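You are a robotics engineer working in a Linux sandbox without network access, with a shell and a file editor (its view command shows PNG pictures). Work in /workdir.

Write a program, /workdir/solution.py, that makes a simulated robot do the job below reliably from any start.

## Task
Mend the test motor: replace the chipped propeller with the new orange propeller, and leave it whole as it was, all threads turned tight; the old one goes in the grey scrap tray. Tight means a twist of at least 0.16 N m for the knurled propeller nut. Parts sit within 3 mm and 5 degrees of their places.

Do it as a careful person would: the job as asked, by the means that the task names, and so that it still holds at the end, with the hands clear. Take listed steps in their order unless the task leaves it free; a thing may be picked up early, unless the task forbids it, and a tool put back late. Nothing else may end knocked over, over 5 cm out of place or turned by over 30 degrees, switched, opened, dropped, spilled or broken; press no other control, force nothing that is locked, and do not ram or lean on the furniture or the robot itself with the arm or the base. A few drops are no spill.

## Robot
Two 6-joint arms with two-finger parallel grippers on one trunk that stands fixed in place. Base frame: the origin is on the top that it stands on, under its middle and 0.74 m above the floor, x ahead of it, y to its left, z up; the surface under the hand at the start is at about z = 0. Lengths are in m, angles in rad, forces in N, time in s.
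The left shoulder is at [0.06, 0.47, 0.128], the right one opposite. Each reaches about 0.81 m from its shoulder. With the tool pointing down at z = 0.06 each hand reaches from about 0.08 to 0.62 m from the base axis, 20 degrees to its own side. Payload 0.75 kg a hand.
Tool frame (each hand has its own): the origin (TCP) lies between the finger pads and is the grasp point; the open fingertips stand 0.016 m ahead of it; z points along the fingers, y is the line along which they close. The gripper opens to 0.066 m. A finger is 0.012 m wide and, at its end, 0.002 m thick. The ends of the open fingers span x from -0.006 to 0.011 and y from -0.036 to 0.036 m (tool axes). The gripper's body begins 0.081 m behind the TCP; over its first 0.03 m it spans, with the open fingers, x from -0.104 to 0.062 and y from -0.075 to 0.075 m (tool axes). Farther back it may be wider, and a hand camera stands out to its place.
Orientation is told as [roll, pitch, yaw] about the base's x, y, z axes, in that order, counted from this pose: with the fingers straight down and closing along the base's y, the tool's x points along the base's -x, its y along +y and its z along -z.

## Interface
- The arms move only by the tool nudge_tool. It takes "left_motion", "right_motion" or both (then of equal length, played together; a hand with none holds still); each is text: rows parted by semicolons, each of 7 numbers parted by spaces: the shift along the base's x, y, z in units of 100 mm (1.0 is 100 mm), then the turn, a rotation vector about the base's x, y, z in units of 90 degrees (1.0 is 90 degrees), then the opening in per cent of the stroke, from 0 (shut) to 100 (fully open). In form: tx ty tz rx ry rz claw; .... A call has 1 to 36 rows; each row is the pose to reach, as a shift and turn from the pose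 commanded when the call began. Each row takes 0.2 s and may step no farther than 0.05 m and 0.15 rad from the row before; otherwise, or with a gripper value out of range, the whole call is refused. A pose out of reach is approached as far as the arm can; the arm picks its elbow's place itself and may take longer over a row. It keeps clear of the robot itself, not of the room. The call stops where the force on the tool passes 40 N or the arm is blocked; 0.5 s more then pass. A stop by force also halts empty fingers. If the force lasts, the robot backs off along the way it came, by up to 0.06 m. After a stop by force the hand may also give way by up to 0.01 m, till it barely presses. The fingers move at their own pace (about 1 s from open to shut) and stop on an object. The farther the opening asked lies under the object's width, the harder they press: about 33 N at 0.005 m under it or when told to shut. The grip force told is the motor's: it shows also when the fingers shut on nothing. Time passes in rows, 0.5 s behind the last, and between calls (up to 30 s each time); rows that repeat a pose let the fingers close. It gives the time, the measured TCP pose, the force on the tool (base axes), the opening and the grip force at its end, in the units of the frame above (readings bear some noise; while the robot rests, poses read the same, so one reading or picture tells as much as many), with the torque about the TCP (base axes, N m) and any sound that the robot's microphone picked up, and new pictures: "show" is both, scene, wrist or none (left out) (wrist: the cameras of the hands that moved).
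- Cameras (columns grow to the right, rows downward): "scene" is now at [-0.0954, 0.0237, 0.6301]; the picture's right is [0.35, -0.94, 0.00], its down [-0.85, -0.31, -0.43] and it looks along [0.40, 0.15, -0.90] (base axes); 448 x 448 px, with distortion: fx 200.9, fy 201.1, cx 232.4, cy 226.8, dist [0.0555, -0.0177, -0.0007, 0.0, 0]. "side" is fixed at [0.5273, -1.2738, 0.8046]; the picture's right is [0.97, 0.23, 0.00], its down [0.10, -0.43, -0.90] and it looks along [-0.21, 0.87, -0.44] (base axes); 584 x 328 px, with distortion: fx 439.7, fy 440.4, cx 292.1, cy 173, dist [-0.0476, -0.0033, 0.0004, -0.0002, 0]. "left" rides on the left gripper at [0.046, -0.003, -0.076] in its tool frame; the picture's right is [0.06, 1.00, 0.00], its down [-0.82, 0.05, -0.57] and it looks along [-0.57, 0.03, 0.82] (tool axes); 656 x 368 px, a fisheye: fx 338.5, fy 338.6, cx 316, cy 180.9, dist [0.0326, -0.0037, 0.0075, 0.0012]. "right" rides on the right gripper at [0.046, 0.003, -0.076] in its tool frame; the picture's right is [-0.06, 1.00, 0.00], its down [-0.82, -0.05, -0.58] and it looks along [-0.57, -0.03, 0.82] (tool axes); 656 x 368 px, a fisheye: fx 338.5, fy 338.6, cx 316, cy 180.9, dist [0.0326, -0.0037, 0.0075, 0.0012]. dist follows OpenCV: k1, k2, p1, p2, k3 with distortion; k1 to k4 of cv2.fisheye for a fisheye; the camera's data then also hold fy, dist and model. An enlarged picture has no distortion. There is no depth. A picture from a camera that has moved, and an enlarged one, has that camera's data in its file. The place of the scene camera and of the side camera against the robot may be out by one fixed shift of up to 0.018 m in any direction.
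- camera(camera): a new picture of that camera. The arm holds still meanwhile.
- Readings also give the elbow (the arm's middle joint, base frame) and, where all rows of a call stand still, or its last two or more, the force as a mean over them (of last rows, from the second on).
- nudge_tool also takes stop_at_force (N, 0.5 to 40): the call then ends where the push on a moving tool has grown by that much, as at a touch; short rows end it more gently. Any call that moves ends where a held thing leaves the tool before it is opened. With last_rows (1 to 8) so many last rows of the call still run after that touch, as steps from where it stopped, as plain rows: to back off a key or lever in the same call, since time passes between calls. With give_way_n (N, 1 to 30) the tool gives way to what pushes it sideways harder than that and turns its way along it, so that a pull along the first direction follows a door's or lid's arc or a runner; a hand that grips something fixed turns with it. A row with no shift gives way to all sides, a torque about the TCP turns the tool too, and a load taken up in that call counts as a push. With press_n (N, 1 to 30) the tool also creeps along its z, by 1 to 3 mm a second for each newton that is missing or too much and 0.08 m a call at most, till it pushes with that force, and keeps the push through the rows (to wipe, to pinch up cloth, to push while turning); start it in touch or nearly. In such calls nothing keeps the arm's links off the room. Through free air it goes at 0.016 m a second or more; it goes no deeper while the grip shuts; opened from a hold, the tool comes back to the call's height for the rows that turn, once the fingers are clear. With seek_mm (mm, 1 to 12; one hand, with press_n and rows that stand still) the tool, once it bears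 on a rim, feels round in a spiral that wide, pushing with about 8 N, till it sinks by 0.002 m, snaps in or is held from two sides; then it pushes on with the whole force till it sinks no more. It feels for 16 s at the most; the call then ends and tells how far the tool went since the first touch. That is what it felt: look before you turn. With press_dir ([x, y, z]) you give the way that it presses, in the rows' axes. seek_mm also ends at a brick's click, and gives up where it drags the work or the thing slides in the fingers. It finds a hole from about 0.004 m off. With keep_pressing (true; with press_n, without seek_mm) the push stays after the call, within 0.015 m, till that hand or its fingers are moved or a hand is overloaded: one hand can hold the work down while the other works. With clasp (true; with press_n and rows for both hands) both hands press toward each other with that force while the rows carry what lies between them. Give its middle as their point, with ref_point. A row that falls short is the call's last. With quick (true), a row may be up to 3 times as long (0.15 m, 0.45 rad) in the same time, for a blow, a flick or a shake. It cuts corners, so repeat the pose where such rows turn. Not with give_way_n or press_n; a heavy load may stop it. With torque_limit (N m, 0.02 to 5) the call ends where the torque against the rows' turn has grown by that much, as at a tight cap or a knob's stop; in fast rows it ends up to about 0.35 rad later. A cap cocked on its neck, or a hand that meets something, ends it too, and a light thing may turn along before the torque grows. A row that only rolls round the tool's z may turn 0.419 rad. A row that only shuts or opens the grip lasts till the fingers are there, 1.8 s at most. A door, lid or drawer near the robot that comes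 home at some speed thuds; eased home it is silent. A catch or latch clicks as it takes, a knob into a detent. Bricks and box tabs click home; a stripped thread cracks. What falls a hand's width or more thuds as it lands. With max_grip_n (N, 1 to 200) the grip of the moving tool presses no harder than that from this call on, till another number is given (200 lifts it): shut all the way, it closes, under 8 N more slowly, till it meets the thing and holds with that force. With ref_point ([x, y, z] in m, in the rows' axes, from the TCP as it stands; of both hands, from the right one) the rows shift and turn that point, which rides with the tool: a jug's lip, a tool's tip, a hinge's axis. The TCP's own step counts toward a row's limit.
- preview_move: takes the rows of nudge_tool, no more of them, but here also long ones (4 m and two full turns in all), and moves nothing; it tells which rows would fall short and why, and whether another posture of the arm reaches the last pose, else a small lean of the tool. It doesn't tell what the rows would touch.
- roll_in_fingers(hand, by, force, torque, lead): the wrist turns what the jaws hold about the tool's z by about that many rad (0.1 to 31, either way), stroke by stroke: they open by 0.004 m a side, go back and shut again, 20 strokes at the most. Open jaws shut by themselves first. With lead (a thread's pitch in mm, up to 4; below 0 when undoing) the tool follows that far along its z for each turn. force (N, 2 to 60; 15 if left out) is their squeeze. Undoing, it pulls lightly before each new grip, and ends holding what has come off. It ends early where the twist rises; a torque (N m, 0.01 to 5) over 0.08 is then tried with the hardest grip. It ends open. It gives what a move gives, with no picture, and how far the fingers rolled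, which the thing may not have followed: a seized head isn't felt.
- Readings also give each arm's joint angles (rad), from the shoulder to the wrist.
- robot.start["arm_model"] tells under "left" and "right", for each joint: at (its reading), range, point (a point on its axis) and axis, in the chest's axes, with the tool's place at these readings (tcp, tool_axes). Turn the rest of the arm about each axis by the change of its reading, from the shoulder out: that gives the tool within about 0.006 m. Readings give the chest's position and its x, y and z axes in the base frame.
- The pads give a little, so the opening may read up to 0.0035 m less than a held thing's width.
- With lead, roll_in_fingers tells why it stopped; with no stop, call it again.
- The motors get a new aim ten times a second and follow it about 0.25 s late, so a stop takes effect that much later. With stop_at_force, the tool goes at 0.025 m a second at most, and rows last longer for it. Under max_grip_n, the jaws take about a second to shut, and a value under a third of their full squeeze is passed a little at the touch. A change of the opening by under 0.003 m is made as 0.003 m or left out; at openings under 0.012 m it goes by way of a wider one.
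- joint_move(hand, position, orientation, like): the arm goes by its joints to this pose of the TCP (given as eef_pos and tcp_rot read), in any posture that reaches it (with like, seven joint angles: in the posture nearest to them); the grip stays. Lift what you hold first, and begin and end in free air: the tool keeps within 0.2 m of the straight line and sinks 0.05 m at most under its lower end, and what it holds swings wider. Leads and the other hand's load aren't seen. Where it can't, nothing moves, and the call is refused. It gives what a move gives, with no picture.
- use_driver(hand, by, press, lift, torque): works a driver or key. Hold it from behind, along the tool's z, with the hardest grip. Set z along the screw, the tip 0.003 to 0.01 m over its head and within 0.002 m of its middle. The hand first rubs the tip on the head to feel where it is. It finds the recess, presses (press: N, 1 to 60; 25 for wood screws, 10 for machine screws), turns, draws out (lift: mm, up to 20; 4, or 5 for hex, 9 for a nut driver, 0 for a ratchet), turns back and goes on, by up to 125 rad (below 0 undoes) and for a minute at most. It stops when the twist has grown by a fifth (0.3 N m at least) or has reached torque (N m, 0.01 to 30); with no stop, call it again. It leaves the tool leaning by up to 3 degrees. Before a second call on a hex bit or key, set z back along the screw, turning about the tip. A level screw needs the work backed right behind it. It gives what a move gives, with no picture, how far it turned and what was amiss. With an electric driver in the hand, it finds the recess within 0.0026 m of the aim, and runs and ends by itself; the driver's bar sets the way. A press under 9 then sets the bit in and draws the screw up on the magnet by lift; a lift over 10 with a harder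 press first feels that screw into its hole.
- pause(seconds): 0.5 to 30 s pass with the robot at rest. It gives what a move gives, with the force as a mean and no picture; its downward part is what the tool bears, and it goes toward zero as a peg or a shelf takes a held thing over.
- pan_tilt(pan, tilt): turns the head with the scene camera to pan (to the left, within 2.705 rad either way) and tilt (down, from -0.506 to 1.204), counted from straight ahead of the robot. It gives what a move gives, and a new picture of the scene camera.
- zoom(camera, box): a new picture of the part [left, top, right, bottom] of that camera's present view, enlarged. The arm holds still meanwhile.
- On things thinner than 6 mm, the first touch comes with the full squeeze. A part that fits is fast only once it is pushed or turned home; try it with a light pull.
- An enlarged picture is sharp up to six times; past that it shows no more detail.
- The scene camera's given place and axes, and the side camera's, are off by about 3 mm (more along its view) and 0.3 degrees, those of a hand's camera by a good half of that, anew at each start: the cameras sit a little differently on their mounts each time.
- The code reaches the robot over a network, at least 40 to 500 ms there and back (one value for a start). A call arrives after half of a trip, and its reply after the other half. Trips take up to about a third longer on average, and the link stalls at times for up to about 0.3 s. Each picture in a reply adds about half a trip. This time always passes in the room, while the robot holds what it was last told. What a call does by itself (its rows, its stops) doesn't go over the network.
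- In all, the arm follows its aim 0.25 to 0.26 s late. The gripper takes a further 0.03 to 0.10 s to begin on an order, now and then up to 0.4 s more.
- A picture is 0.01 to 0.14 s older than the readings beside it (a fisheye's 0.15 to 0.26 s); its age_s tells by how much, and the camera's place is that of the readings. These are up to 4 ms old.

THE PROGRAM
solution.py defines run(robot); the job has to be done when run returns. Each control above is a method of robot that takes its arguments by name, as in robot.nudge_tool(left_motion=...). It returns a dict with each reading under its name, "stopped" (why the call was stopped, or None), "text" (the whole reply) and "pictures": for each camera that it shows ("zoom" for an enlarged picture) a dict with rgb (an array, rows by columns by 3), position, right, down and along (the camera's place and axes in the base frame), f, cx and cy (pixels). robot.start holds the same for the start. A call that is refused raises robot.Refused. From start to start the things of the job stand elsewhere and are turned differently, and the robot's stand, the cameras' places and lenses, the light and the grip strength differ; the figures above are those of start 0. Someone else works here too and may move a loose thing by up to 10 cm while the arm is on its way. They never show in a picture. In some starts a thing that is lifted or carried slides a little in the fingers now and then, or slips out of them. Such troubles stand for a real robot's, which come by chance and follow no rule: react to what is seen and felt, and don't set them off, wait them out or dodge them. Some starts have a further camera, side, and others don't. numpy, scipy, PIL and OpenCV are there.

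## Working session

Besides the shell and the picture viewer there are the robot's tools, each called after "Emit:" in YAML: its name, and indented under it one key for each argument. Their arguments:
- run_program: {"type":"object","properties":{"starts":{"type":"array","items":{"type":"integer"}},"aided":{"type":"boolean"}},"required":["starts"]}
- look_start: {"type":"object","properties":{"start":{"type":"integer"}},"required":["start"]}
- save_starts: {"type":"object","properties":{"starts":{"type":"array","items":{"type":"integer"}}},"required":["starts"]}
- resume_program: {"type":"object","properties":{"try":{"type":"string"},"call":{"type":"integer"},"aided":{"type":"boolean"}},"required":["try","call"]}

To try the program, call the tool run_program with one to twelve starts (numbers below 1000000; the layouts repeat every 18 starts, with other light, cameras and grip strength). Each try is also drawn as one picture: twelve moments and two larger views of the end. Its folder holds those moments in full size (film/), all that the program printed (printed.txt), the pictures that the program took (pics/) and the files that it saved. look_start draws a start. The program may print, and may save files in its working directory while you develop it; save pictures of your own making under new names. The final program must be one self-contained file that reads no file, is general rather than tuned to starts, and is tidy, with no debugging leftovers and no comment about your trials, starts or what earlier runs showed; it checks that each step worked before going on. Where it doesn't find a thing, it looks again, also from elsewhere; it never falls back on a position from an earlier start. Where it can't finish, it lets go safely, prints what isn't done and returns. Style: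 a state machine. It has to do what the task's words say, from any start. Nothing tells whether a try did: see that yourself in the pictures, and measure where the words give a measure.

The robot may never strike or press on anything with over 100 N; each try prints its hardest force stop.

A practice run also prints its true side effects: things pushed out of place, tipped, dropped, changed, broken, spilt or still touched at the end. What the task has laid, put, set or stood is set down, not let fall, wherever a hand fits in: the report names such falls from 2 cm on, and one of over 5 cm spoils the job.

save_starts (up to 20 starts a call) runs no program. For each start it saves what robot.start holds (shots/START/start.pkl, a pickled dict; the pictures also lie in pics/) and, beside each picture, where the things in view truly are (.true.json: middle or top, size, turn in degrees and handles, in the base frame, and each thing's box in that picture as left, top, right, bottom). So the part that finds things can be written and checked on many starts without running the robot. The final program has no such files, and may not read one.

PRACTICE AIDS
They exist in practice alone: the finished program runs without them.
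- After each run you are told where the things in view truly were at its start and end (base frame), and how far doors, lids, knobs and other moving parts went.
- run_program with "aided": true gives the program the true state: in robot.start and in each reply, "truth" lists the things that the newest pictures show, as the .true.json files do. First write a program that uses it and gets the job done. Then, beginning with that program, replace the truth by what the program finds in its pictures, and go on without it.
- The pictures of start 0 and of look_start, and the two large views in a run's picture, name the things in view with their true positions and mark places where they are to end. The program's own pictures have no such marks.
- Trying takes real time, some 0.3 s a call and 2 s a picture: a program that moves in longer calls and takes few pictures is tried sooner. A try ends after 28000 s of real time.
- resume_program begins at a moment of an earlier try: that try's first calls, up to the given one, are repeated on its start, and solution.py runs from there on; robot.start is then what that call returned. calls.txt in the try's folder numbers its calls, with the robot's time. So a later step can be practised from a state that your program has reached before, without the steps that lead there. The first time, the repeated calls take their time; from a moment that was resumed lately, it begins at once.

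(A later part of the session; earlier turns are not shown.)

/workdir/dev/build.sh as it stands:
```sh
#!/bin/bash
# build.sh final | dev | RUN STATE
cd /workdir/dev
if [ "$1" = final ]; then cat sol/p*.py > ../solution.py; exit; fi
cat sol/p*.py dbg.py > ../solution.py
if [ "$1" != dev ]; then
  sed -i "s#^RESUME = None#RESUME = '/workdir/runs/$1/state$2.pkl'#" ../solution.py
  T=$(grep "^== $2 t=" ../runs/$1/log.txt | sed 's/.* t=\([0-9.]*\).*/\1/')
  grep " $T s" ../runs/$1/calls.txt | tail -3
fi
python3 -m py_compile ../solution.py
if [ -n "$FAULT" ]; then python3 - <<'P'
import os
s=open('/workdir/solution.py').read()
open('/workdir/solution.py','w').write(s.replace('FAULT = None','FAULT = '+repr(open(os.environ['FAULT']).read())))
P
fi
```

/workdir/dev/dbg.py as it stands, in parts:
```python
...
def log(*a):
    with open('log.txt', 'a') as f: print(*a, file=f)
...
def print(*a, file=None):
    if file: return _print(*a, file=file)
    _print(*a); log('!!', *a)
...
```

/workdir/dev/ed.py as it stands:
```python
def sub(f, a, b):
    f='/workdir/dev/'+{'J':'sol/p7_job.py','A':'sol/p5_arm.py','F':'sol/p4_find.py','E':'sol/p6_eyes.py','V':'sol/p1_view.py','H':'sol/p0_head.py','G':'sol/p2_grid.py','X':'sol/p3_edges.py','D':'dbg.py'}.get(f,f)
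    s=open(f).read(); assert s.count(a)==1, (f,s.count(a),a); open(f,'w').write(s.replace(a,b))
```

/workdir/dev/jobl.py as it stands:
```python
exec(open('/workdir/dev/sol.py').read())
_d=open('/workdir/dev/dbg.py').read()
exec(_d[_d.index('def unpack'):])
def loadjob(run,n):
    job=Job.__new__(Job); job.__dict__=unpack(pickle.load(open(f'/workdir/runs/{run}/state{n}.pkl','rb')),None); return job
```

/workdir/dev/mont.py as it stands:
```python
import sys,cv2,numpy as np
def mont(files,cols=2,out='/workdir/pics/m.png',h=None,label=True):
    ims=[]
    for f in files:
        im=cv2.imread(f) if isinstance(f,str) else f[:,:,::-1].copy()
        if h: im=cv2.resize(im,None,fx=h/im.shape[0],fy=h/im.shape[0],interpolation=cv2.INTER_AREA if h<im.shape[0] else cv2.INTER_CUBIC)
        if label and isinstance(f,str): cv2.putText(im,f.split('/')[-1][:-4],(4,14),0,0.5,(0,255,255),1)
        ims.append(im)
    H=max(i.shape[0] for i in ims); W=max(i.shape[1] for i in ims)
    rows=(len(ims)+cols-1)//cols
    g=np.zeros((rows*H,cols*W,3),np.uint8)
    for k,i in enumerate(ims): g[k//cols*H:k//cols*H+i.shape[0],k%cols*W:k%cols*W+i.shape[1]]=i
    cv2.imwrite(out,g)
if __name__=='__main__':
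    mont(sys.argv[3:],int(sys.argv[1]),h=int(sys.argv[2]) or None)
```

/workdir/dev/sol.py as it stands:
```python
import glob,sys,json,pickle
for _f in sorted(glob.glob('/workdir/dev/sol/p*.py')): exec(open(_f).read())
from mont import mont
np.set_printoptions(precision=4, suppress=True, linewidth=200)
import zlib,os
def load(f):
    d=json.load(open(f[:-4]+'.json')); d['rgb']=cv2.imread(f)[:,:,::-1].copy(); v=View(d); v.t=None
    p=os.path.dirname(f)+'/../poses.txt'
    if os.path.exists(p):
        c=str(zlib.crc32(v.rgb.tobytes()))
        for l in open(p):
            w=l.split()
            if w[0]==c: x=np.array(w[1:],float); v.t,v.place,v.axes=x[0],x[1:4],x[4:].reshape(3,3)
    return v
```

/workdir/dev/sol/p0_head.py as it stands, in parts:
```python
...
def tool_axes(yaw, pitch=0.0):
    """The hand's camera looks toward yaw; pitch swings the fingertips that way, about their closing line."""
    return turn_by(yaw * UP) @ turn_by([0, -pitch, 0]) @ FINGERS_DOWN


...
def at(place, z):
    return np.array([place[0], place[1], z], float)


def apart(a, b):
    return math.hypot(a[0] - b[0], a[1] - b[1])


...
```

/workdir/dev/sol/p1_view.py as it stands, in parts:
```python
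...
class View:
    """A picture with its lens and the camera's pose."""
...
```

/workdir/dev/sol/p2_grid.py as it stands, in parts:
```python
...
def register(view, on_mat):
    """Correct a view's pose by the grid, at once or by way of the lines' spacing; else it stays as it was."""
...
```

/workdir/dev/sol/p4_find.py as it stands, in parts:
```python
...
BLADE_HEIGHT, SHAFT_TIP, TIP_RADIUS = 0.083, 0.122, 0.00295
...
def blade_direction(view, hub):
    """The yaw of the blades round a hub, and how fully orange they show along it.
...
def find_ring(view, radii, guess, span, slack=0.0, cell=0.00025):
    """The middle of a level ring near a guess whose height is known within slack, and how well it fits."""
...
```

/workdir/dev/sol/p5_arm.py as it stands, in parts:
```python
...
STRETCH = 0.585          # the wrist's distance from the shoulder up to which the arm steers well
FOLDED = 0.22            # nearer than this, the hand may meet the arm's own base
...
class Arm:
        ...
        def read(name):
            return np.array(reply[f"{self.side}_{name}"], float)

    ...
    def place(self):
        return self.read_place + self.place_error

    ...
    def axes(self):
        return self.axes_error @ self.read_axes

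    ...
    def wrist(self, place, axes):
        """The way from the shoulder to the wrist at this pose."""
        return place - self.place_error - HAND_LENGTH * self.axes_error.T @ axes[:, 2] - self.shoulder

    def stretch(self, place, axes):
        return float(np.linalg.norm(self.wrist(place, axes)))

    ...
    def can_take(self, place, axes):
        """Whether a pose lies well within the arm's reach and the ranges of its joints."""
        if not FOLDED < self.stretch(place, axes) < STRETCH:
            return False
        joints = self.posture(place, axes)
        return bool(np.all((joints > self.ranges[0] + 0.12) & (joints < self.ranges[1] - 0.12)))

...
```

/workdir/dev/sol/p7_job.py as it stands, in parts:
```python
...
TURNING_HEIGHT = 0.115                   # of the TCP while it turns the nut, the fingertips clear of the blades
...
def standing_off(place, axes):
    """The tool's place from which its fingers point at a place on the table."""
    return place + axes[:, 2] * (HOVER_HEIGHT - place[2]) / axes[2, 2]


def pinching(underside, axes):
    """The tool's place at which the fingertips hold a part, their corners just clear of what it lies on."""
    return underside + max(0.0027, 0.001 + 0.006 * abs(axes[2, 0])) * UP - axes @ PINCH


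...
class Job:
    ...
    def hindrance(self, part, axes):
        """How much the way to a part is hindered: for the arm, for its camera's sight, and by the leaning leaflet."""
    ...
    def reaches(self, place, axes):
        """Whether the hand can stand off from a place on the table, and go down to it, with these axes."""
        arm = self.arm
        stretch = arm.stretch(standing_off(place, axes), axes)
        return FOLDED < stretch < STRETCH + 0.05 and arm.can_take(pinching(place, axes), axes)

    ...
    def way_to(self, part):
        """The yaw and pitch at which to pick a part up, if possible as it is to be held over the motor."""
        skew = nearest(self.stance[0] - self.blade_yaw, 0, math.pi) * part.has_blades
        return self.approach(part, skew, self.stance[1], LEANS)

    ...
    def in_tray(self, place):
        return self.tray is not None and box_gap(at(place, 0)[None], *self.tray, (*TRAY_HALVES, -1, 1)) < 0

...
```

```bash
cd /workdir/dev; grep -v 'likely \[\]\|creep\|blades' ../runs/076_start1/log.txt | cut -c1-150 | head -50; grep -B3 'STOP' ../runs/076_start1/log.txt | grep 'approach\|STOP\|likely' | cut -c1-150
```

```text
== 1 t=201.8 SEARCH nut 
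    grip 203.0 48.0 48.1 tcp [372.5 202.1 186.6] F [-2.6  2.4 -2.5]
    settle 205.9 [0.  0.2 1.4]
    look 207.0 True [17.2 -9.3 -0.4] [-0.1 -1.7  3.1] tcp [290.4 123.9 163.2]
    find nut [287.3 115.5 119.2] d [-2.1 -5.6  0.2] 0.43
    recog nut 0.28 tint 0.95 0.95
    find washer [289.8 121.3  97.3] d [0.4 0.2 0.3] 0.48
    recog washer 0.48 tint 0.95 0.94
    plate [289.5 120.9] 66.4 0.46
    trayshare 0.74
    tray [ 258.1 -102.7   22. ] 28.2
    look 258.6 True [17.  -8.7 -0.7] [ 0.  -1.8  3.2] tcp [337.5 171.4 221.2]
    look 272.9 True [17.7 -8.   0.2] [ 0.3 -1.7  3.2] tcp [410.6 185.9 221.6]
    look 282.6 True [17.2 -7.5 -0.1] [ 0.1 -1.6  3.2] tcp [365.1 237.2 219.1]
    look 292.4 True [ 16.9 -10.3  -0.3] [-0.2 -1.6  3.3] tcp [267.5  90.6 220.2]
    look 306.8 True [16.8 -8.8 -0.8] [-0.  -1.8  3.3] tcp [336.4 109.4 220.4]
    look 317.0 True [17.2 -8.6 -0.4] [-0.2 -1.5  3.2] tcp [290.9 160.  220.8]
    likely [array([-49.6, 286.5,   0. ])]
    approach [-49.6 286.5   0. ] [ 0.  11.5]
      STOP 354.5 nudge_tool stopped in row 7 (left hand): the arm was blocked; the commanded pose is now the measured one
!! While looking for the nut: a move was stopped (stopped in row 7 (left hand): the arm was blocked; the commanded pose is now the measured one)
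    likely [array([ 143.9, -109.1,    0. ]), array([ 142.5, -108.8,    0. ])]
!! While looking for the nut: the hand cannot get at that place
    likely [array([ 143.9, -109.4,    0. ]), array([ 144.2, -109.1,    0. ]), array([ 143.5, -109.4,    0. ]), array([ 368.4, -289.5,    0. ])]
!! While looking for the nut: the hand cannot get at that place
!! SEARCH (nut): it cannot be found
== 2 t=373.9 SEARCH nut [motorsta [273. 125.  61.] -113 0] [orangpro [361. 307.   6.] -30 0] [whitecon [434. 137.  24.] 68 0] [chipppro [277. 134.  83
    settle 378.1 [ 0.2 -1.1  0.6]
    look 379.2 True [17.3 -9.7 -0.4] [-0.1 -1.7  3. ] tcp [290.5 124.  163.5]
    find nut [287.  115.1 120.1] d [-2.3 -6.   1.1] 0.41
    recog nut 0.27 tint 0.95 0.95
    find washer [289.6 121.1  97.4] d [0.3 0.  0.4] 0.5
    recog washer 0.5 tint 0.95 0.94
    plate [289.4 120.7] 66.3 0.46
    look 429.1 True [17.5 -9.1 -0.5] [ 0.2 -1.7  3.3] tcp [365.7 159.3 220. ]
    look 443.5 True [18.1 -7.3  0.1] [ 0.3 -1.5  3.2] tcp [411.7 215.6 220.4]
    look 453.4 True [17.4 -8.  -0. ] [ 0.1 -1.7  3.2] tcp [339.5 222.8 219.8]
    look 463.4 True [ 17.2 -10.1  -0.8] [-0.1 -1.6  3.3] tcp [293.   79.7 219. ]
    look 478.2 True [18.1 -8.5 -0.9] [-0.  -1.4  3.2] tcp [338.8 137.6 219. ]
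    look 488.7 True [16.8 -9.6 -0.7] [-0.3 -1.6  3.2] tcp [267.4 146.2 220. ]
    likely [array([-49.6, 286.5,   0. ]), array([-49.6, 286.8,   0. ])]
    approach [-49.6 286.5   0. ] [ 0.  11.5]
      STOP 519.5 nudge_tool stopped in row 7 (left hand): the arm was blocked; the commanded pose is now the measured one
!! While looking for the nut: a move was stopped (stopped in row 7 (left hand): the arm was blocked; the commanded pose is now the measured one)
    likely [array([ 142.8, -108.7,    0. ]), array([ 139.6, -111.5,    0. ])]
    approach [ 142.8 -108.7    0. ] [315.   0.]
    look 538.9 True [14.4 -9.6 -3.5] [-0.9 -1.3  3.2] tcp [121.6 -87.3 146.2]
    find nut [ 144.  -109.2   14. ] d [ 1.2 -0.4 -0. ] 0.42
    lie nut [ 142.8 -109.1   -0. ] 121 93 0.72
    find nut [ 140. -112.   14.] d [-2.8 -2.9 -0. ] 0.39
    likely [array([-49.6, 286.5,   0. ])]
    approach [-49.6 286.5   0. ] [ 0.  11.5]
      STOP 354.5 nudge_tool stopped in row 7 (left hand): the arm was blocked; the commanded pose is now the measured one
    likely [array([-49.6, 286.5,   0. ]), array([-49.6, 286.8,   0. ])]
    approach [-49.6 286.5   0. ] [ 0.  11.5]
      STOP 519.5 nudge_tool stopped in row 7 (left hand): the arm was blocked; the commanded pose is now the measured one
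    likely [array([-49.4, 287.1,   0. ])]
    approach [-49.4 287.1   0. ] [211.3 -11.5]
      STOP 1734.3 nudge_tool stopped in row 9 (left hand): the arm was blocked (upper arm on something outside); the commanded pose is now the measure
    likely [array([-49.5, 286.9,   0. ])]
    approach [-49.5 286.9   0. ] [211.3 -11.5]
      STOP 1900.3 nudge_tool stopped in row 9 (left hand): the arm was blocked; the commanded pose is now the measured one
```

```bash
cd /workdir/dev; cat > t_r2.py <<'P'
exec(open('jobl.py').read())
job=loadjob('076_start1',3); nut=job.nut; job.lost=None
nut.place=np.array([0.1428,-0.1091,0]); nut.yaw=math.radians(121); nut.tilt=math.radians(93); nut.balked=()
print(job.tray, job.arm.shoulder, job.eyes.head_shift, job.in_tray(nut.place))
for y in np.arange(0,360,22.5):
    row=[]
    for p in (-0.6,-0.4,-0.2,0,0.2,0.4,0.6):
        a=tool_axes(nut.yaw+math.radians(y),p); h=job.hindrance(nut,a)
        row.append('%5.1f%s%.3f'%(h,'*' if job.reaches(nut.place,a) else ' ',job.arm.stretch(pinching(nut.place,a),a)))
    print('%5.0f'%(y+121),*row)
P
python3 t_r2.py
```

```text
(array([ 0.2581, -0.1027,  0.022 ]), np.float64(0.49215598555172174)) [0.06   0.4699 0.1279] [ 0.0129 -0.0087  0.0022] False
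  121   inf*0.466   inf*0.503   inf*0.542   inf*0.583   inf 0.622   3.5 0.659   3.3 0.693
  144   inf*0.497   inf*0.523   inf*0.553   inf*0.583   inf 0.614   inf 0.644   inf 0.672
  166   inf*0.541   inf*0.553   inf*0.568   inf*0.584   inf 0.602   inf 0.620   inf 0.638
  188   inf 0.590   inf 0.587   inf 0.585   inf 0.585   inf 0.587   inf 0.591   inf 0.595
  211   inf 0.635   inf 0.619   inf 0.602   inf 0.586   inf*0.572   inf*0.559   inf*0.549
  234   inf 0.672   inf 0.645   inf 0.617   inf 0.587   inf*0.558   inf*0.531   inf*0.506
  256   inf 0.695   inf 0.662   inf 0.626   inf 0.588   inf*0.549   inf*0.510   inf*0.474
  278   inf 0.704   inf 0.669   inf 0.630   inf 0.588   inf*0.545   inf*0.502   inf*0.461
  301   3.3 0.697   3.5 0.664   3.6 0.627   3.8 0.588   inf*0.548   inf*0.508   inf*0.471
  324   inf 0.675   inf 0.648   inf 0.618   inf 0.587   inf*0.556   inf*0.527   inf*0.500
  346   inf 0.640   inf 0.623   inf 0.604   inf 0.586   inf*0.570   inf*0.555   inf*0.543
  368   inf 0.596   inf 0.591   inf 0.587   inf 0.585   inf*0.585   inf 0.586   inf 0.589
  391   inf*0.548   inf*0.557   inf*0.570   inf*0.584   inf 0.600   inf 0.616   inf 0.633
  414   inf*0.502   inf*0.527   inf*0.554   inf*0.583   inf 0.613   inf 0.641   inf 0.668
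  436   inf*0.469   inf*0.505   inf*0.543   inf*0.583   inf 0.621   inf 0.657   inf 0.691
  458   inf 0.456   inf 0.496   inf 0.539   inf 0.582   inf 0.624   inf 0.664   inf 0.699
```

```bash
cd /workdir/dev; python3 - <<'P'
from ed import sub
sub('J', '''        """Whether the hand can stand off from a place on the table, and go down to it, with these axes."""
        arm = self.arm
        stretch = arm.stretch(standing_off(place, axes), axes)
        return FOLDED < stretch < STRETCH + 0.05 and arm.can_take(pinching(place, axes), axes)
''', '''        """Whether the hand can stand off from a place ahead on the table, and go down to it, with these axes."""
        arm, off = self.arm, standing_off(place, axes)
        return (arm.wrist(off, axes)[0] > 0 and FOLDED < arm.stretch(off, axes) < STRETCH + 0.05
                and arm.can_take(pinching(place, axes), axes))
''')
P
cat > t_r3.py <<'P'
exec(open('jobl.py').read())
job=loadjob('076_start1',3); nut=job.nut; job.lost=None; nut.tilt=0; nut.balked=()
for y in np.arange(0.6,-0.2,-0.07):
    row=''
    for x in np.arange(-0.08,0.6,0.05):
        nut.place=np.array([x,y,0])
        try: job.way_to(nut); row+=' o'
        except Trouble: row+=' .'
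    print('%5.2f'%y,row,flush=True)
P
time python3 t_r3.py
```

```text
 0.60  . . . . . . . . . . . . . .
 0.53  . . . . . . o o o o o o o o
 0.46  . . . . . o o o o o o o o o
 0.39  . . . . . o o o o o o o o o
 0.32  . o . o o o o o o o o o o o
 0.25  o o o o o o o o o o o o o o
 0.18  o o o o o o o o . o o o o o
 0.11  . . . o o o o . . o o o o o
 0.04  . . . . o o o o o o o o o o
-0.03  . . . . o o o o o . o o o .
-0.10  . . . . o o o o o o o o . .
-0.17  . . . . o o . o o o . . . .
real	1m26.966s
user	1m26.908s
sys	0m0.035s
```

```bash
cd /workdir/dev; ./build.sh final; python3 -m py_compile ../solution.py; awk 'length > 120 {print FILENAME": "FNR}' ../solution.py; cp ../solution.py final_v3.py; diff final_v2.py final_v3.py | head -60; grep -n 'open(\|pickle\|truth\|import ' ../solution.py
```

```text
931,933c931,934
<             offset, share = finger_offset(view, place, axes)
<             if share > self.mount_fit:
<                 self.mount, self.mount_fit = self.told_mount - offset, share
---
>             for guess in 0.003 * np.vstack([np.zeros(3), np.eye(3), -np.eye(3)]):
>                 offset, share = finger_offset(view, place + axes @ guess, axes)
>                 if share > self.mount_fit:
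>                     self.mount, self.mount_fit = self.told_mount - guess - offset, share
1340,1343c1341,1344
<         """Whether the hand can stand off from a place on the table, and go down to it, with these axes."""
<         arm = self.arm
<         stretch = arm.stretch(standing_off(place, axes), axes)
<         return FOLDED < stretch < STRETCH + 0.05 and arm.can_take(pinching(place, axes), axes)
---
>         """Whether the hand can stand off from a place ahead on the table, and go down to it, with these axes."""
>         arm, off = self.arm, standing_off(place, axes)
>         return (arm.wrist(off, axes)[0] > 0 and FOLDED < arm.stretch(off, axes) < STRETCH + 0.05
>                 and arm.can_take(pinching(place, axes), axes))
1918a1920,1927
>     def views_round(self, near, radius, start):
>         """Pictures from the head of the places on a circle that lie ahead and about within reach."""
>         for turn in start + np.linspace(0, 2 * math.pi, max(1, round(radius / 0.035)), endpoint=False):
>             middle = near + radius * heading(turn)
>             if not radius or middle[0] > -0.05 and apart(middle, self.arm.shoulder) < 0.72:
>                 self.rest()
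>                 yield self.eyes.overview(middle, 0.15), middle
> 
1920,1923c1929,1931
<         """Pictures of a place and its surroundings, then of what the motor hides; each with its middle."""
<         for middle in [near] + [near + 0.22 * heading(turn) for turn in start + np.arange(6) * math.pi / 3]:
<             self.rest()
<             yield self.eyes.overview(middle, 0.15), middle
---
>         """Pictures of a place and its surroundings, of what the motor hides, then farther off; each with its middle."""
>         for radius in (0, 0.22):
>             yield from self.views_round(near, radius, start)
1929a1938
>         yield from self.views_round(near, 0.42, start)
6:import math
7:from collections import Counter
8:from dataclasses import dataclass, replace
9:from enum import Enum, auto
10:from functools import cache
12:import cv2
13:import numpy as np
14:from scipy.spatial.transform import Rotation
```

Emit:
run_program:
  starts: [810,811,812,813,814,815,816,817,818,819,820,821]

```text
start 810: the program ran to its end; ended at 672 s after 576 calls; force stops 0; side effects: none; picture: runs/077_start810/film.png
truly, at the start (base frame, m): motor test stand middle [0.325, 0.084, 0.061], turned -130.0 degrees; orange propeller middle [0.293, 0.359, 0.006], turned -160.0 degrees; white spinner cone middle [0.325, 0.084, 0.115], turned -130.0 degrees; chipped propeller middle [0.331, 0.091, 0.083], turned -130.0 degrees; scrap top [0.219, -0.121, 0.004], turned -94.0 degrees; grey scrap tray middle [0.219, -0.121, 0.011], turned -94.0 degrees; yellow supply lead middle [0.266, -0.251, 0.003]; leaflet middle [0.573, 0.117, 0.133], turned -95.0 degrees; yellow plug middle [0.305, -0.29, 0.006], turned -90.0 degrees; white plug middle [0.324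, -0.343, 0.006], turned -90.0 degrees; white lead middle [0.229, -0.395, 0.002]
truly, at the end (base frame, m): motor test stand middle [0.325, 0.084, 0.061], turned -130.0 degrees; orange propeller middle [0.325, 0.084, 0.083], turned 51.0 degrees; white spinner cone middle [0.325, 0.084, 0.115], turned -129.0 degrees; chipped propeller middle [0.23, -0.125, 0.01], turned 179.0 degrees; scrap top [0.22, -0.121, 0.004], turned -94.0 degrees; white plug middle [0.324, -0.447, 0.006], turned -90.0 degrees; white lead middle [0.229, -0.395, 0.002]; red plug middle [0.328, -0.493, 0.006], turned -90.0 degrees; white plug middle [0.324, -0.343, 0.006], turned -90.0 degrees; yellow plug middle [0.305, -0.29, 0.006], turned -90.0 degrees; yellow supply lead middle [0.266, -0.251, 0.003]; purple hard-case pack middle [0.422, -0.625, 0.028], turned -90.0 degrees; grey scrap tray middle [0.22, -0.121, 0.011], turned -94.0 degrees
The motor is mended.

start 811: the program ran to its end; ended at 645 s after 541 calls; force stops 0; side effects: none; picture: runs/077_start811/film.png
truly, at the start (base frame, m): motor test stand middle [0.273, 0.125, 0.061], turned -114.0 degrees; orange propeller middle [0.361, 0.307, 0.006], turned -30.0 degrees; white spinner cone middle [0.273, 0.125, 0.115], turned -114.0 degrees; chipped propeller middle [0.277, 0.134, 0.083], turned -114.0 degrees; scrap top [0.241, -0.099, 0.004], turned -62.0 degrees; red plug middle [0.378, -0.493, 0.006], turned -90.0 degrees; white plug middle [0.374, -0.447, 0.006], turned -90.0 degrees; white plug middle [0.374, -0.343, 0.006], turned -90.0 degrees; purple hard-case pack middle [0.472, -0.625, 0.028], turned -90.0 degrees; white lead middle [0.279, -0.395, 0.002]; yellow plug middle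 [0.355, -0.29, 0.006], turned -90.0 degrees; yellow supply lead middle [0.316, -0.251, 0.003]; leaflet middle [0.621, 0.043, 0.133], turned -93.0 degrees
truly, at the end (base frame, m): motor test stand middle [0.273, 0.125, 0.061], turned -113.0 degrees; orange propeller middle [0.273, 0.125, 0.083], turned 66.0 degrees; white spinner cone middle [0.273, 0.125, 0.115], turned -113.0 degrees; chipped propeller middle [0.25, -0.096, 0.01], turned -152.0 degrees; scrap top [0.241, -0.099, 0.004], turned -62.0 degrees; red plug middle [0.378, -0.493, 0.006], turned -90.0 degrees; white plug middle [0.374, -0.447, 0.006], turned -90.0 degrees; white plug middle [0.374, -0.343, 0.006], turned -90.0 degrees; white lead middle [0.279, -0.395, 0.002]; purple hard-case pack middle [0.472, -0.625, 0.028], turned -90.0 degrees; yellow plug middle [0.355, -0.29, 0.006], turned -90.0 degrees; yellow supply lead middle [0.316, -0.251, 0.003]
The motor is mended.

start 812: the program ran to its end; ended at 822 s after 587 calls; force stops 0; side effects: none; picture: runs/077_start812/film.png
truly, at the start (base frame, m): motor test stand middle [0.376, 0.106, 0.061], turned -44.0 degrees; orange propeller middle [0.288, 0.234, 0.006], turned 177.0 degrees; white spinner cone middle [0.376, 0.106, 0.115], turned -44.0 degrees; chipped propeller middle [0.369, 0.113, 0.083], turned -44.0 degrees; scrap top [0.215, -0.078, 0.004], turned -105.0 degrees; grey scrap tray middle [0.215, -0.078, 0.011], turned -105.0 degrees; yellow supply lead middle [0.266, -0.201, 0.003]; leaflet middle [0.593, 0.125, 0.133], turned -91.0 degrees; yellow plug middle [0.305, -0.24, 0.006], turned -90.0 degrees; white plug middle [0.324, -0.293, 0.006], turned -90.0 degrees; white lead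 middle [0.229, -0.345, 0.002]; white plug middle [0.324, -0.397, 0.006], turned -90.0 degrees
truly, at the end (base frame, m): motor test stand middle [0.374, 0.106, 0.061], turned -44.0 degrees; orange propeller middle [0.374, 0.107, 0.083], turned -44.0 degrees; white spinner cone middle [0.374, 0.106, 0.115], turned -44.0 degrees; chipped propeller middle [0.223, -0.081, 0.01], turned 165.0 degrees; scrap top [0.215, -0.078, 0.004], turned -105.0 degrees; red plug middle [0.328, -0.443, 0.006], turned -90.0 degrees; white plug middle [0.324, -0.397, 0.006], turned -90.0 degrees; white lead middle [0.229, -0.345, 0.002]; white plug middle [0.324, -0.293, 0.006], turned -90.0 degrees; purple hard-case pack middle [0.422, -0.575, 0.028], turned -90.0 degrees; yellow plug middle [0.305, -0.24, 0.006], turned -90.0 degrees; yellow supply lead middle [0.266, -0.201, 0.003]; grey scrap tray middle [0.215, -0.078, 0.011], turned -105.0 degrees
The motor is mended.

start 813: the program ran to its end; ended at 818 s after 591 calls; force stops 0; side effects: none; picture: runs/077_start813/film.png
truly, at the start (base frame, m): motor test stand middle [0.255, 0.153, 0.061], turned -86.0 degrees; orange propeller middle [0.361, 0.317, 0.006], turned 153.0 degrees; white spinner cone middle [0.255, 0.153, 0.115], turned -86.0 degrees; chipped propeller middle [0.254, 0.163, 0.083], turned -86.0 degrees; scrap top [0.226, -0.038, 0.004], turned -87.0 degrees; white plug middle [0.324, -0.447, 0.006], turned -90.0 degrees; red plug middle [0.328, -0.493, 0.006], turned -90.0 degrees; purple hard-case pack middle [0.422, -0.625, 0.028], turned -90.0 degrees; white plug middle [0.324, -0.343, 0.006], turned -90.0 degrees; white lead middle [0.229, -0.395, 0.002]; yellow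 plug middle [0.305, -0.29, 0.006], turned -90.0 degrees; yellow supply lead middle [0.266, -0.251, 0.003]
truly, at the end (base frame, m): motor test stand middle [0.254, 0.155, 0.061], turned -86.0 degrees; orange propeller middle [0.255, 0.154, 0.083], turned -87.0 degrees; white spinner cone middle [0.254, 0.155, 0.115], turned -141.0 degrees; chipped propeller middle [0.236, -0.04, 0.01], turned -178.0 degrees; scrap top [0.226, -0.038, 0.004], turned -87.0 degrees; white plug middle [0.324, -0.447, 0.006], turned -90.0 degrees; red plug middle [0.328, -0.493, 0.006], turned -90.0 degrees; purple hard-case pack middle [0.422, -0.625, 0.028], turned -90.0 degrees; white plug middle [0.324, -0.343, 0.006], turned -90.0 degrees; white lead middle [0.229, -0.395, 0.002]; yellow plug middle [0.305, -0.29, 0.006], turned -90.0 degrees; yellow supply lead middle [0.266, -0.251, 0.003]
The motor is mended.

start 814: the program ran to its end; ended at 1228 s after 1052 calls; force stops 0; side effects: none; picture: runs/077_start814/film.png
truly, at the start (base frame, m): motor test stand middle [0.431, 0.086, 0.061], turned -88.0 degrees; orange propeller middle [0.457, 0.284, 0.006], turned -99.0 degrees; white spinner cone middle [0.431, 0.086, 0.115], turned -88.0 degrees; chipped propeller middle [0.431, 0.096, 0.083], turned -88.0 degrees; scrap top [0.287, -0.06, 0.004], turned -97.0 degrees; grey scrap tray middle [0.287, -0.06, 0.011], turned -97.0 degrees; yellow supply lead middle [0.316, -0.25, 0.003]; yellow plug middle [0.355, -0.29, 0.006], turned -90.0 degrees; leaflet middle [0.636, -0.004, 0.133], turned -87.0 degrees; white plug middle [0.375, -0.343, 0.006], turned -90.0 degrees; white lead middle [0.279, -0.395, 0.002]
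truly, at the end (base frame, m): motor test stand middle [0.431, 0.086, 0.061], turned -88.0 degrees; orange propeller middle [0.43, 0.086, 0.083], turned 92.0 degrees; white spinner cone middle [0.431, 0.086, 0.115], turned -89.0 degrees; chipped propeller middle [0.298, -0.064, 0.01], turned 174.0 degrees; scrap top [0.288, -0.06, 0.004], turned -97.0 degrees; white lead middle [0.279, -0.395, 0.002]; white plug middle [0.375, -0.447, 0.006], turned -90.0 degrees; red plug middle [0.378, -0.493, 0.006], turned -90.0 degrees; white plug middle [0.375, -0.343, 0.006], turned -90.0 degrees; yellow plug middle [0.355, -0.29, 0.006], turned -90.0 degrees; yellow supply lead middle [0.316, -0.25, 0.003]; purple hard-case pack middle [0.472, -0.625, 0.028], turned -90.0 degrees
The new propeller is not straight, so it has to come off again.
The motor is mended.

start 815: the program ran to its end; ended at 699 s after 596 calls; force stops 0; side effects: none; picture: runs/077_start815/film.png
truly, at the start (base frame, m): motor test stand middle [0.388, 0.048, 0.061], turned -82.0 degrees; orange propeller middle [0.255, 0.214, 0.006], turned 178.0 degrees; white spinner cone middle [0.388, 0.048, 0.115], turned -82.0 degrees; chipped propeller middle [0.386, 0.058, 0.083], turned -82.0 degrees; scrap top [0.194, -0.119, 0.004], turned -84.0 degrees; grey scrap tray middle [0.194, -0.119, 0.011], turned -84.0 degrees; leaflet middle [0.597, 0.072, 0.133], turned -92.0 degrees; yellow supply lead middle [0.266, -0.251, 0.003]; yellow plug middle [0.305, -0.29, 0.006], turned -90.0 degrees; white plug middle [0.324, -0.343, 0.006], turned -90.0 degrees; white lead middle [0.229, -0.395, 0.002]
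truly, at the end (base frame, m): motor test stand middle [0.388, 0.047, 0.061], turned -82.0 degrees; orange propeller middle [0.388, 0.047, 0.083], turned -83.0 degrees; white spinner cone middle [0.388, 0.047, 0.115], turned -81.0 degrees; chipped propeller middle [0.205, -0.12, 0.01], turned -172.0 degrees; scrap top [0.195, -0.121, 0.004], turned -84.0 degrees; white plug middle [0.324, -0.447, 0.006], turned -90.0 degrees; white lead middle [0.229, -0.395, 0.002]; red plug middle [0.328, -0.493, 0.006], turned -90.0 degrees; white plug middle [0.324, -0.343, 0.006], turned -90.0 degrees; yellow plug middle [0.305, -0.29, 0.006], turned -90.0 degrees; yellow supply lead middle [0.266, -0.251, 0.003]; purple hard-case pack middle [0.422, -0.625, 0.028], turned -90.0 degrees; grey scrap tray middle [0.195, -0.121, 0.011], turned -84.0 degrees
The motor is mended.

start 816: the program ran to its end; ended at 820 s after 586 calls; force stops 0; side effects: none; picture: runs/077_start816/film.png
truly, at the start (base frame, m): motor test stand middle [0.289, 0.057, 0.061], turned -107.0 degrees; orange propeller middle [0.254, 0.212, 0.006], turned 178.0 degrees; white spinner cone middle [0.289, 0.057, 0.115], turned -107.0 degrees; chipped propeller middle [0.292, 0.067, 0.083], turned -107.0 degrees; scrap top [0.272, -0.092, 0.004], turned -94.0 degrees; grey scrap tray middle [0.272, -0.092, 0.011], turned -94.0 degrees; yellow supply lead middle [0.316, -0.251, 0.003]; yellow plug middle [0.355, -0.29, 0.006], turned -90.0 degrees; leaflet middle [0.629, 0.174, 0.133], turned -85.0 degrees; white plug middle [0.374, -0.343, 0.006], turned -90.0 degrees; white lead middle [0.279, -0.395, 0.002]; white plug middle [0.374, -0.447, 0.006], turned -90.0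 degrees
truly, at the end (base frame, m): motor test stand middle [0.289, 0.058, 0.061], turned -107.0 degrees; orange propeller middle [0.289, 0.058, 0.083], turned -107.0 degrees; white spinner cone middle [0.289, 0.058, 0.115], turned -106.0 degrees; chipped propeller middle [0.28, -0.095, 0.01], turned 177.0 degrees; scrap top [0.272, -0.092, 0.004], turned -94.0 degrees; white lead middle [0.279, -0.395, 0.002]; white plug middle [0.374, -0.447, 0.006], turned -90.0 degrees; red plug middle [0.378, -0.493, 0.006], turned -90.0 degrees; white plug middle [0.374, -0.343, 0.006], turned -90.0 degrees; yellow plug middle [0.355, -0.29, 0.006], turned -90.0 degrees; yellow supply lead middle [0.316, -0.251, 0.003]; purple hard-case pack middle [0.472, -0.625, 0.028], turned -90.0 degrees; grey scrap tray middle [0.272, -0.092, 0.011], turned -94.0 degrees
The motor is mended.

start 817: the program ran to its end; ended at 833 s after 588 calls; force stops 0; side effects: none; picture: runs/077_start817/film.png
truly, at the start (base frame, m): motor test stand middle [0.315, 0.146, 0.061], turned -25.0 degrees; orange propeller middle [0.296, 0.281, 0.006], turned -6.0 degrees; white spinner cone middle [0.315, 0.146, 0.115], turned -25.0 degrees; chipped propeller middle [0.306, 0.151, 0.083], turned -25.0 degrees; scrap top [0.201, -0.063, 0.004], turned -83.0 degrees; purple hard-case pack middle [0.422, -0.575, 0.028], turned -90.0 degrees; red plug middle [0.328, -0.443, 0.006], turned -90.0 degrees; white plug middle [0.324, -0.397, 0.006], turned -90.0 degrees; white plug middle [0.324, -0.293, 0.006], turned -90.0 degrees; white lead middle [0.229, -0.345, 0.002]; yellow plug middle [0.305, -0.24, 0.006], turned -90.0 degrees; yellow supply lead middle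 [0.266, -0.201, 0.003]
truly, at the end (base frame, m): motor test stand middle [0.314, 0.147, 0.061], turned -26.0 degrees; orange propeller middle [0.313, 0.147, 0.083], turned 153.0 degrees; white spinner cone middle [0.314, 0.147, 0.115], turned -28.0 degrees; chipped propeller middle [0.212, -0.063, 0.01], turned -173.0 degrees; scrap top [0.201, -0.063, 0.004], turned -83.0 degrees; purple hard-case pack middle [0.422, -0.575, 0.028], turned -90.0 degrees; red plug middle [0.328, -0.443, 0.006], turned -90.0 degrees; white plug middle [0.324, -0.397, 0.006], turned -90.0 degrees; white plug middle [0.324, -0.293, 0.006], turned -90.0 degrees; white lead middle [0.229, -0.345, 0.002]; yellow plug middle [0.305, -0.24, 0.006], turned -90.0 degrees; yellow supply lead middle [0.266, -0.201, 0.003]
The motor is mended.

start 818: the program ran to its end; ended at 692 s after 605 calls; force stops 0; side effects: none; picture: runs/077_start818/film.png
truly, at the start (base frame, m): motor test stand middle [0.369, 0.073, 0.061], turned -64.0 degrees; orange propeller middle [0.24, 0.244, 0.006], turned -21.0 degrees; white spinner cone middle [0.369, 0.073, 0.115], turned -64.0 degrees; chipped propeller middle [0.365, 0.082, 0.083], turned -64.0 degrees; scrap top [0.245, -0.111, 0.004], turned -83.0 degrees; grey scrap tray middle [0.245, -0.111, 0.011], turned -83.0 degrees; yellow supply lead middle [0.316, -0.25, 0.003]; yellow plug middle [0.355, -0.29, 0.006], turned -90.0 degrees; leaflet middle [0.632, 0.106, 0.133], turned -88.0 degrees; white plug middle [0.375, -0.343, 0.006], turned -90.0 degrees; white lead middle [0.279, -0.395, 0.002]
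truly, at the end (base frame, m): motor test stand middle [0.369, 0.071, 0.061], turned -64.0 degrees; orange propeller middle [0.369, 0.071, 0.083], turned -65.0 degrees; white spinner cone middle [0.369, 0.071, 0.115], turned -25.0 degrees; chipped propeller middle [0.257, -0.112, 0.01], turned -172.0 degrees; scrap top [0.245, -0.11, 0.004], turned -83.0 degrees; white lead middle [0.279, -0.395, 0.002]; white plug middle [0.375, -0.447, 0.006], turned -90.0 degrees; red plug middle [0.378, -0.493, 0.006], turned -90.0 degrees; white plug middle [0.375, -0.343, 0.006], turned -90.0 degrees; yellow plug middle [0.355, -0.29, 0.006], turned -90.0 degrees; yellow supply lead middle [0.316, -0.25, 0.003]; purple hard-case pack middle [0.472, -0.625, 0.028], turned -90.0 degrees; grey scrap tray middle [0.245, -0.11, 0.011], turned -83.0 degrees
PICK_UP (spinner): it is not where it was
The motor is mended.

start 819: the program ran to its end; ended at 760 s after 634 calls; force stops 0; side effects: none; picture: runs/077_start819/film.png
truly, at the start (base frame, m): motor test stand middle [0.444, 0.046, 0.061], turned -98.0 degrees; orange propeller middle [0.198, 0.113, 0.006], turned 167.0 degrees; white spinner cone middle [0.444, 0.046, 0.115], turned -98.0 degrees; chipped propeller middle [0.446, 0.056, 0.083], turned -98.0 degrees; scrap top [0.294, -0.122, 0.004], turned -88.0 degrees; grey scrap tray middle [0.294, -0.122, 0.011], turned -88.0 degrees; yellow supply lead middle [0.316, -0.251, 0.003]; yellow plug middle [0.355, -0.29, 0.006], turned -90.0 degrees; white plug middle [0.374, -0.343, 0.006], turned -90.0 degrees; white lead middle [0.279, -0.395, 0.002]; leaflet middle [0.653, 0.069, 0.133], turned -90.0 degrees; white plug middle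 [0.374, -0.447, 0.006], turned -90.0 degrees; red plug middle [0.378, -0.493, 0.006], turned -90.0 degrees
truly, at the end (base frame, m): motor test stand middle [0.442, 0.048, 0.061], turned -99.0 degrees; orange propeller middle [0.442, 0.048, 0.083], turned -98.0 degrees; white spinner cone middle [0.442, 0.048, 0.115], turned -96.0 degrees; chipped propeller middle [0.305, -0.129, 0.01], turned -170.0 degrees; scrap top [0.292, -0.121, 0.004], turned -87.0 degrees; white lead middle [0.279, -0.395, 0.002]; white plug middle [0.374, -0.447, 0.006], turned -90.0 degrees; red plug middle [0.378, -0.493, 0.006], turned -90.0 degrees; white plug middle [0.374, -0.343, 0.006], turned -90.0 degrees; yellow plug middle [0.355, -0.29, 0.006], turned -90.0 degrees; yellow supply lead middle [0.316, -0.251, 0.003]; purple hard-case pack middle [0.472, -0.625, 0.028], turned -90.0 degrees; grey scrap tray middle [0.292, -0.121, 0.011], turned -87.0 degrees
The motor is mended.

start 820: the program ran to its end; ended at 736 s after 637 calls; force stops 0; side effects: none; picture: runs/077_start820/film.png
truly, at the start (base frame, m): motor test stand middle [0.344, 0.117, 0.061], turned -66.0 degrees; orange propeller middle [0.254, 0.319, 0.006], turned -39.0 degrees; white spinner cone middle [0.344, 0.117, 0.115], turned -66.0 degrees; chipped propeller middle [0.34, 0.126, 0.083], turned -66.0 degrees; scrap top [0.23, -0.069, 0.004], turned -72.0 degrees; white plug middle [0.324, -0.447, 0.006], turned -90.0 degrees; red plug middle [0.328, -0.493, 0.006], turned -90.0 degrees; purple hard-case pack middle [0.422, -0.625, 0.028], turned -90.0 degrees; white plug middle [0.324, -0.343, 0.006], turned -90.0 degrees; white lead middle [0.229, -0.395,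 0.002]; yellow plug middle [0.305, -0.29, 0.006], turned -90.0 degrees; yellow supply lead middle [0.266, -0.251, 0.003]; leaflet middle [0.566, 0.057, 0.133], turned -88.0 degrees
truly, at the end (base frame, m): motor test stand middle [0.343, 0.117, 0.061], turned -66.0 degrees; orange propeller middle [0.343, 0.118, 0.083], turned 114.0 degrees; white spinner cone middle [0.343, 0.117, 0.115], turned -66.0 degrees; chipped propeller middle [0.241, -0.067, 0.01], turned -161.0 degrees; scrap top [0.23, -0.069, 0.004], turned -72.0 degrees; white plug middle [0.324, -0.447, 0.006], turned -90.0 degrees; red plug middle [0.328, -0.493, 0.006], turned -90.0 degrees; purple hard-case pack middle [0.422, -0.625, 0.028], turned -90.0 degrees; white plug middle [0.324, -0.343, 0.006], turned -90.0 degrees; white lead middle [0.229, -0.395, 0.002]; yellow plug middle [0.305, -0.29, 0.006], turned -90.0 degrees; yellow supply lead middle [0.266, -0.251, 0.003]
PICK_UP (new propeller): it is not where it was
The motor is mended.

start 821: the program ran to its end; ended at 834 s after 565 calls; force stops 0; side effects: none; picture: runs/077_start821/film.png
truly, at the start (base frame, m): motor test stand middle [0.344, 0.16, 0.061], turned -71.0 degrees; orange propeller middle [0.367, 0.332, 0.006], turned -1.0 degrees; white spinner cone middle [0.344, 0.16, 0.115], turned -71.0 degrees; chipped propeller middle [0.341, 0.169, 0.083], turned -71.0 degrees; scrap top [0.292, 0.012, 0.004], turned -91.0 degrees; purple hard-case pack middle [0.472, -0.525, 0.028], turned -90.0 degrees; red plug middle [0.378, -0.393, 0.006], turned -90.0 degrees; white plug middle [0.374, -0.347, 0.006], turned -90.0 degrees; white lead middle [0.279, -0.295, 0.002]; white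 plug middle [0.374, -0.243, 0.006], turned -90.0 degrees; yellow plug middle [0.355, -0.19, 0.006], turned -90.0 degrees; yellow supply lead middle [0.316, -0.151, 0.003]; leaflet middle [0.623, 0.198, 0.133], turned -91.0 degrees; grey scrap tray middle [0.292, 0.012, 0.011], turned -91.0 degrees; green receiver battery middle [0.358, -0.85, 0.015], turned -6.0 degrees; orange receiver middle [0.258, -0.85, 0.009], turned -170.0 degrees
truly, at the end (base frame, m): motor test stand middle [0.344, 0.16, 0.061], turned -71.0 degrees; orange propeller middle [0.345, 0.16, 0.083], turned 109.0 degrees; white spinner cone middle [0.344, 0.16, 0.115], turned -70.0 degrees; chipped propeller middle [0.302, 0.009, 0.01], turned 179.0 degrees; scrap top [0.292, 0.012, 0.004], turned -91.0 degrees; purple hard-case pack middle [0.472, -0.525, 0.028], turned -90.0 degrees; red plug middle [0.378, -0.393, 0.006], turned -90.0 degrees; white plug middle [0.374, -0.347, 0.006], turned -90.0 degrees; white lead middle [0.279, -0.295, 0.002]; white plug middle [0.374, -0.243, 0.006], turned -90.0 degrees; yellow plug middle [0.355, -0.19, 0.006], turned -90.0 degrees; yellow supply lead middle [0.316, -0.151, 0.003]; green receiver battery middle [0.358, -0.85, 0.015], turned -6.0 degrees; orange receiver middle [0.258, -0.85, 0.009], turned -170.0 degrees
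The motor is mended.
```

```bash
cd /workdir/dev; cat > t_crook.py <<'P'
exec(open('sol.py').read())
run=sys.argv[1]; stand=np.array([float(x) for x in sys.argv[2:4]]+[0]); lo,hi=map(int,sys.argv[4:6])
for f in sorted(glob.glob(f'/workdir/runs/{run}/pics/*_left.png'),key=lambda f:int(f.split('/')[-1].split('_')[0])):
    n=int(f.split('/')[-1].split('_')[0])
    if not lo<=n<=hi: continue
    d=json.load(open(f[:-4]+'.json')); d['rgb']=cv2.imread(f)[:,:,::-1].copy(); v=View(d)
    if apart(v.place,stand)>0.09: continue
    ok=register(v,lambda x,y:x>-1)
    tip,s=find_ring(v,[0.0043,0.012],at(stand,0.113),0.035,0.004,0.0004)
    b,o=blade_direction(v,at(tip,BLADE_HEIGHT))
    print(n,ok,'cam z %.1f'%(v.place[2]*1000),np.round(tip*1000,1),round(s,2),'blades %.1f %.2f'%(math.degrees(b),o))
P
python3 t_crook.py 077_start814 0.431 0.086 430 660
```

```text
447 True cam z 262.1 [446.2  80.2 104.5] 0.54 blades 91.6 0.20
453 True cam z 226.2 [440.3  52.4 118.5] 0.35 blades 85.2 0.26
471 True cam z 240.8 [447.6  81.4 119.2] 0.78 blades 92.0 0.50
475 True cam z 228.7 [447.9  81.3 119.9] 0.87 blades 92.2 0.57
484 True cam z 192.8 [447.5  81.6 118.6] 0.69 blades 92.0 0.62
494 True cam z 186.7 [447.7  81.9 116.9] 0.66 blades 80.8 0.62
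503 True cam z 193.4 [447.7  81.4 116.4] 0.56 blades 81.0 0.62
512 True cam z 187.7 [448.1  81.4 115. ] 0.59 blades 80.8 0.60
520 True cam z 193.5 [448.2  81.1 114.1] 0.59 blades 80.8 0.62
529 True cam z 188.6 [449.3  78.8 116. ] 0.59 blades 81.6 0.57
543 True cam z 190.2 [448.7  79.2 114.3] 0.65 blades 81.4 0.57
554 True cam z 190.1 [448.1  80.3 112.8] 0.68 blades 81.0 0.59
567 True cam z 237.6 [447.8  81.1 111.9] 0.68 blades 79.8 0.50
577 True cam z 224.7 [447.8  81.1 111.4] 0.73 blades 79.6 1.00
583 True cam z 188.3 [447.4  81.2 110.7] 0.86 blades 79.4 0.50
593 True cam z 195.8 [447.3  81.4 111.5] 0.81 blades 80.2 0.50
604 True cam z 191.1 [447.3  81.5 112.5] 0.79 blades 80.2 0.50
613 True cam z 191.6 [447.3  81.4 113.6] 0.78 blades 80.0 0.50
621 True cam z 191.0 [447.4  81.4 114.9] 0.74 blades 79.6 0.50
629 True cam z 196.8 [447.6  81.4 116.5] 0.77 blades 79.4 0.50
645 True cam z 193.7 [448.7  80.6 120.9] 0.84 blades 79.6 0.50
653 True cam z 193.3 [447.1  81.2 117.8] 0.85 blades 79.8 0.50
```

```bash
cd /workdir/dev; cp -r sol sol_bak8; python3 - <<'P'
from ed import sub
sub('J', '''TURNING_HEIGHT = 0.115                   # of the TCP while it turns the nut, the fingertips clear of the blades
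''', '''TURNING_HEIGHT = 0.115                   # of the TCP while it turns the seated nut, the fingertips clear of the blades
''')
sub('J', '''            place = at(self.stand, TURNING_HEIGHT + 0.002)
''', '''            place = at(self.stand, TURNING_HEIGHT + self.nut_rise / 2 + 0.002)
''')
sub('J', '''        place = at(self.stand + np.clip(0.7 * (self.home - self.stand), -0.001, 0.001), TURNING_HEIGHT)
''', '''        homeward = np.clip(0.7 * (self.home - self.stand), -0.001, 0.001)
        place = at(self.stand + homeward, TURNING_HEIGHT + self.nut_rise / 2)
''')
P
awk 'length > 120 {print FILENAME": "FNR}' sol/*.py; ./build.sh dev
cat > t_width.py <<'P'
import re,glob,sys,numpy as np
for pre in sys.argv[1:]:
    W={}
    for f in sorted(glob.glob(f'/workdir/runs/{pre}*/log.txt')):
        st=None;k=0
        for l in open(f):
            if l.startswith('== '): st=l.split()[3]; k=0
            m=re.match(r'\s+roll \S+ (-?2.85) \S+ T \S+ tcp \[\s*(\S+)\s+(\S+)\s+([\d.]+)\s*\].*\] ([\d.]+)',l)
            if m and float(m[5])<30 and st in('SCREW_ON','UNSCREW'): W.setdefault((st,k),[]).append((float(m[4]),float(m[5]))); k+=1
    for k in sorted(W):
        a=np.array(W[k]); print(pre,k,len(a),'z %.1f..%.1f'%(a[:,0].min(),a[:,0].max()),'w min %.1f med %.1f'%(a[:,1].min(),np.median(a[:,1])))
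P
python3 t_width.py 075
```

```text
075 ('SCREW_ON', 0) 13 z 110.9..116.2 w min 22.8 med 24.6
075 ('SCREW_ON', 1) 13 z 113.7..117.7 w min 24.6 med 24.7
075 ('SCREW_ON', 2) 13 z 113.2..115.5 w min 24.5 med 25.1
075 ('SCREW_ON', 3) 13 z 113.6..115.9 w min 24.5 med 24.7
075 ('SCREW_ON', 4) 13 z 112.9..115.6 w min 24.6 med 24.7
075 ('SCREW_ON', 5) 13 z 113.4..115.4 w min 24.6 med 25.0
075 ('SCREW_ON', 6) 13 z 113.4..115.2 w min 24.6 med 24.8
075 ('UNSCREW', 0) 13 z 114.4..117.2 w min 24.1 med 24.3
075 ('UNSCREW', 1) 13 z 114.9..116.6 w min 24.3 med 24.6
075 ('UNSCREW', 2) 13 z 114.4..117.6 w min 24.5 med 24.7
075 ('UNSCREW', 3) 13 z 113.9..117.4 w min 24.5 med 24.7
075 ('UNSCREW', 4) 13 z 114.4..117.7 w min 24.5 med 24.6
075 ('UNSCREW', 5) 13 z 114.2..118.4 w min 24.6 med 24.8
075 ('UNSCREW', 6) 13 z 113.6..119.1 w min 24.6 med 24.6
075 ('UNSCREW', 7) 13 z 114.6..117.9 w min 24.6 med 24.8
```

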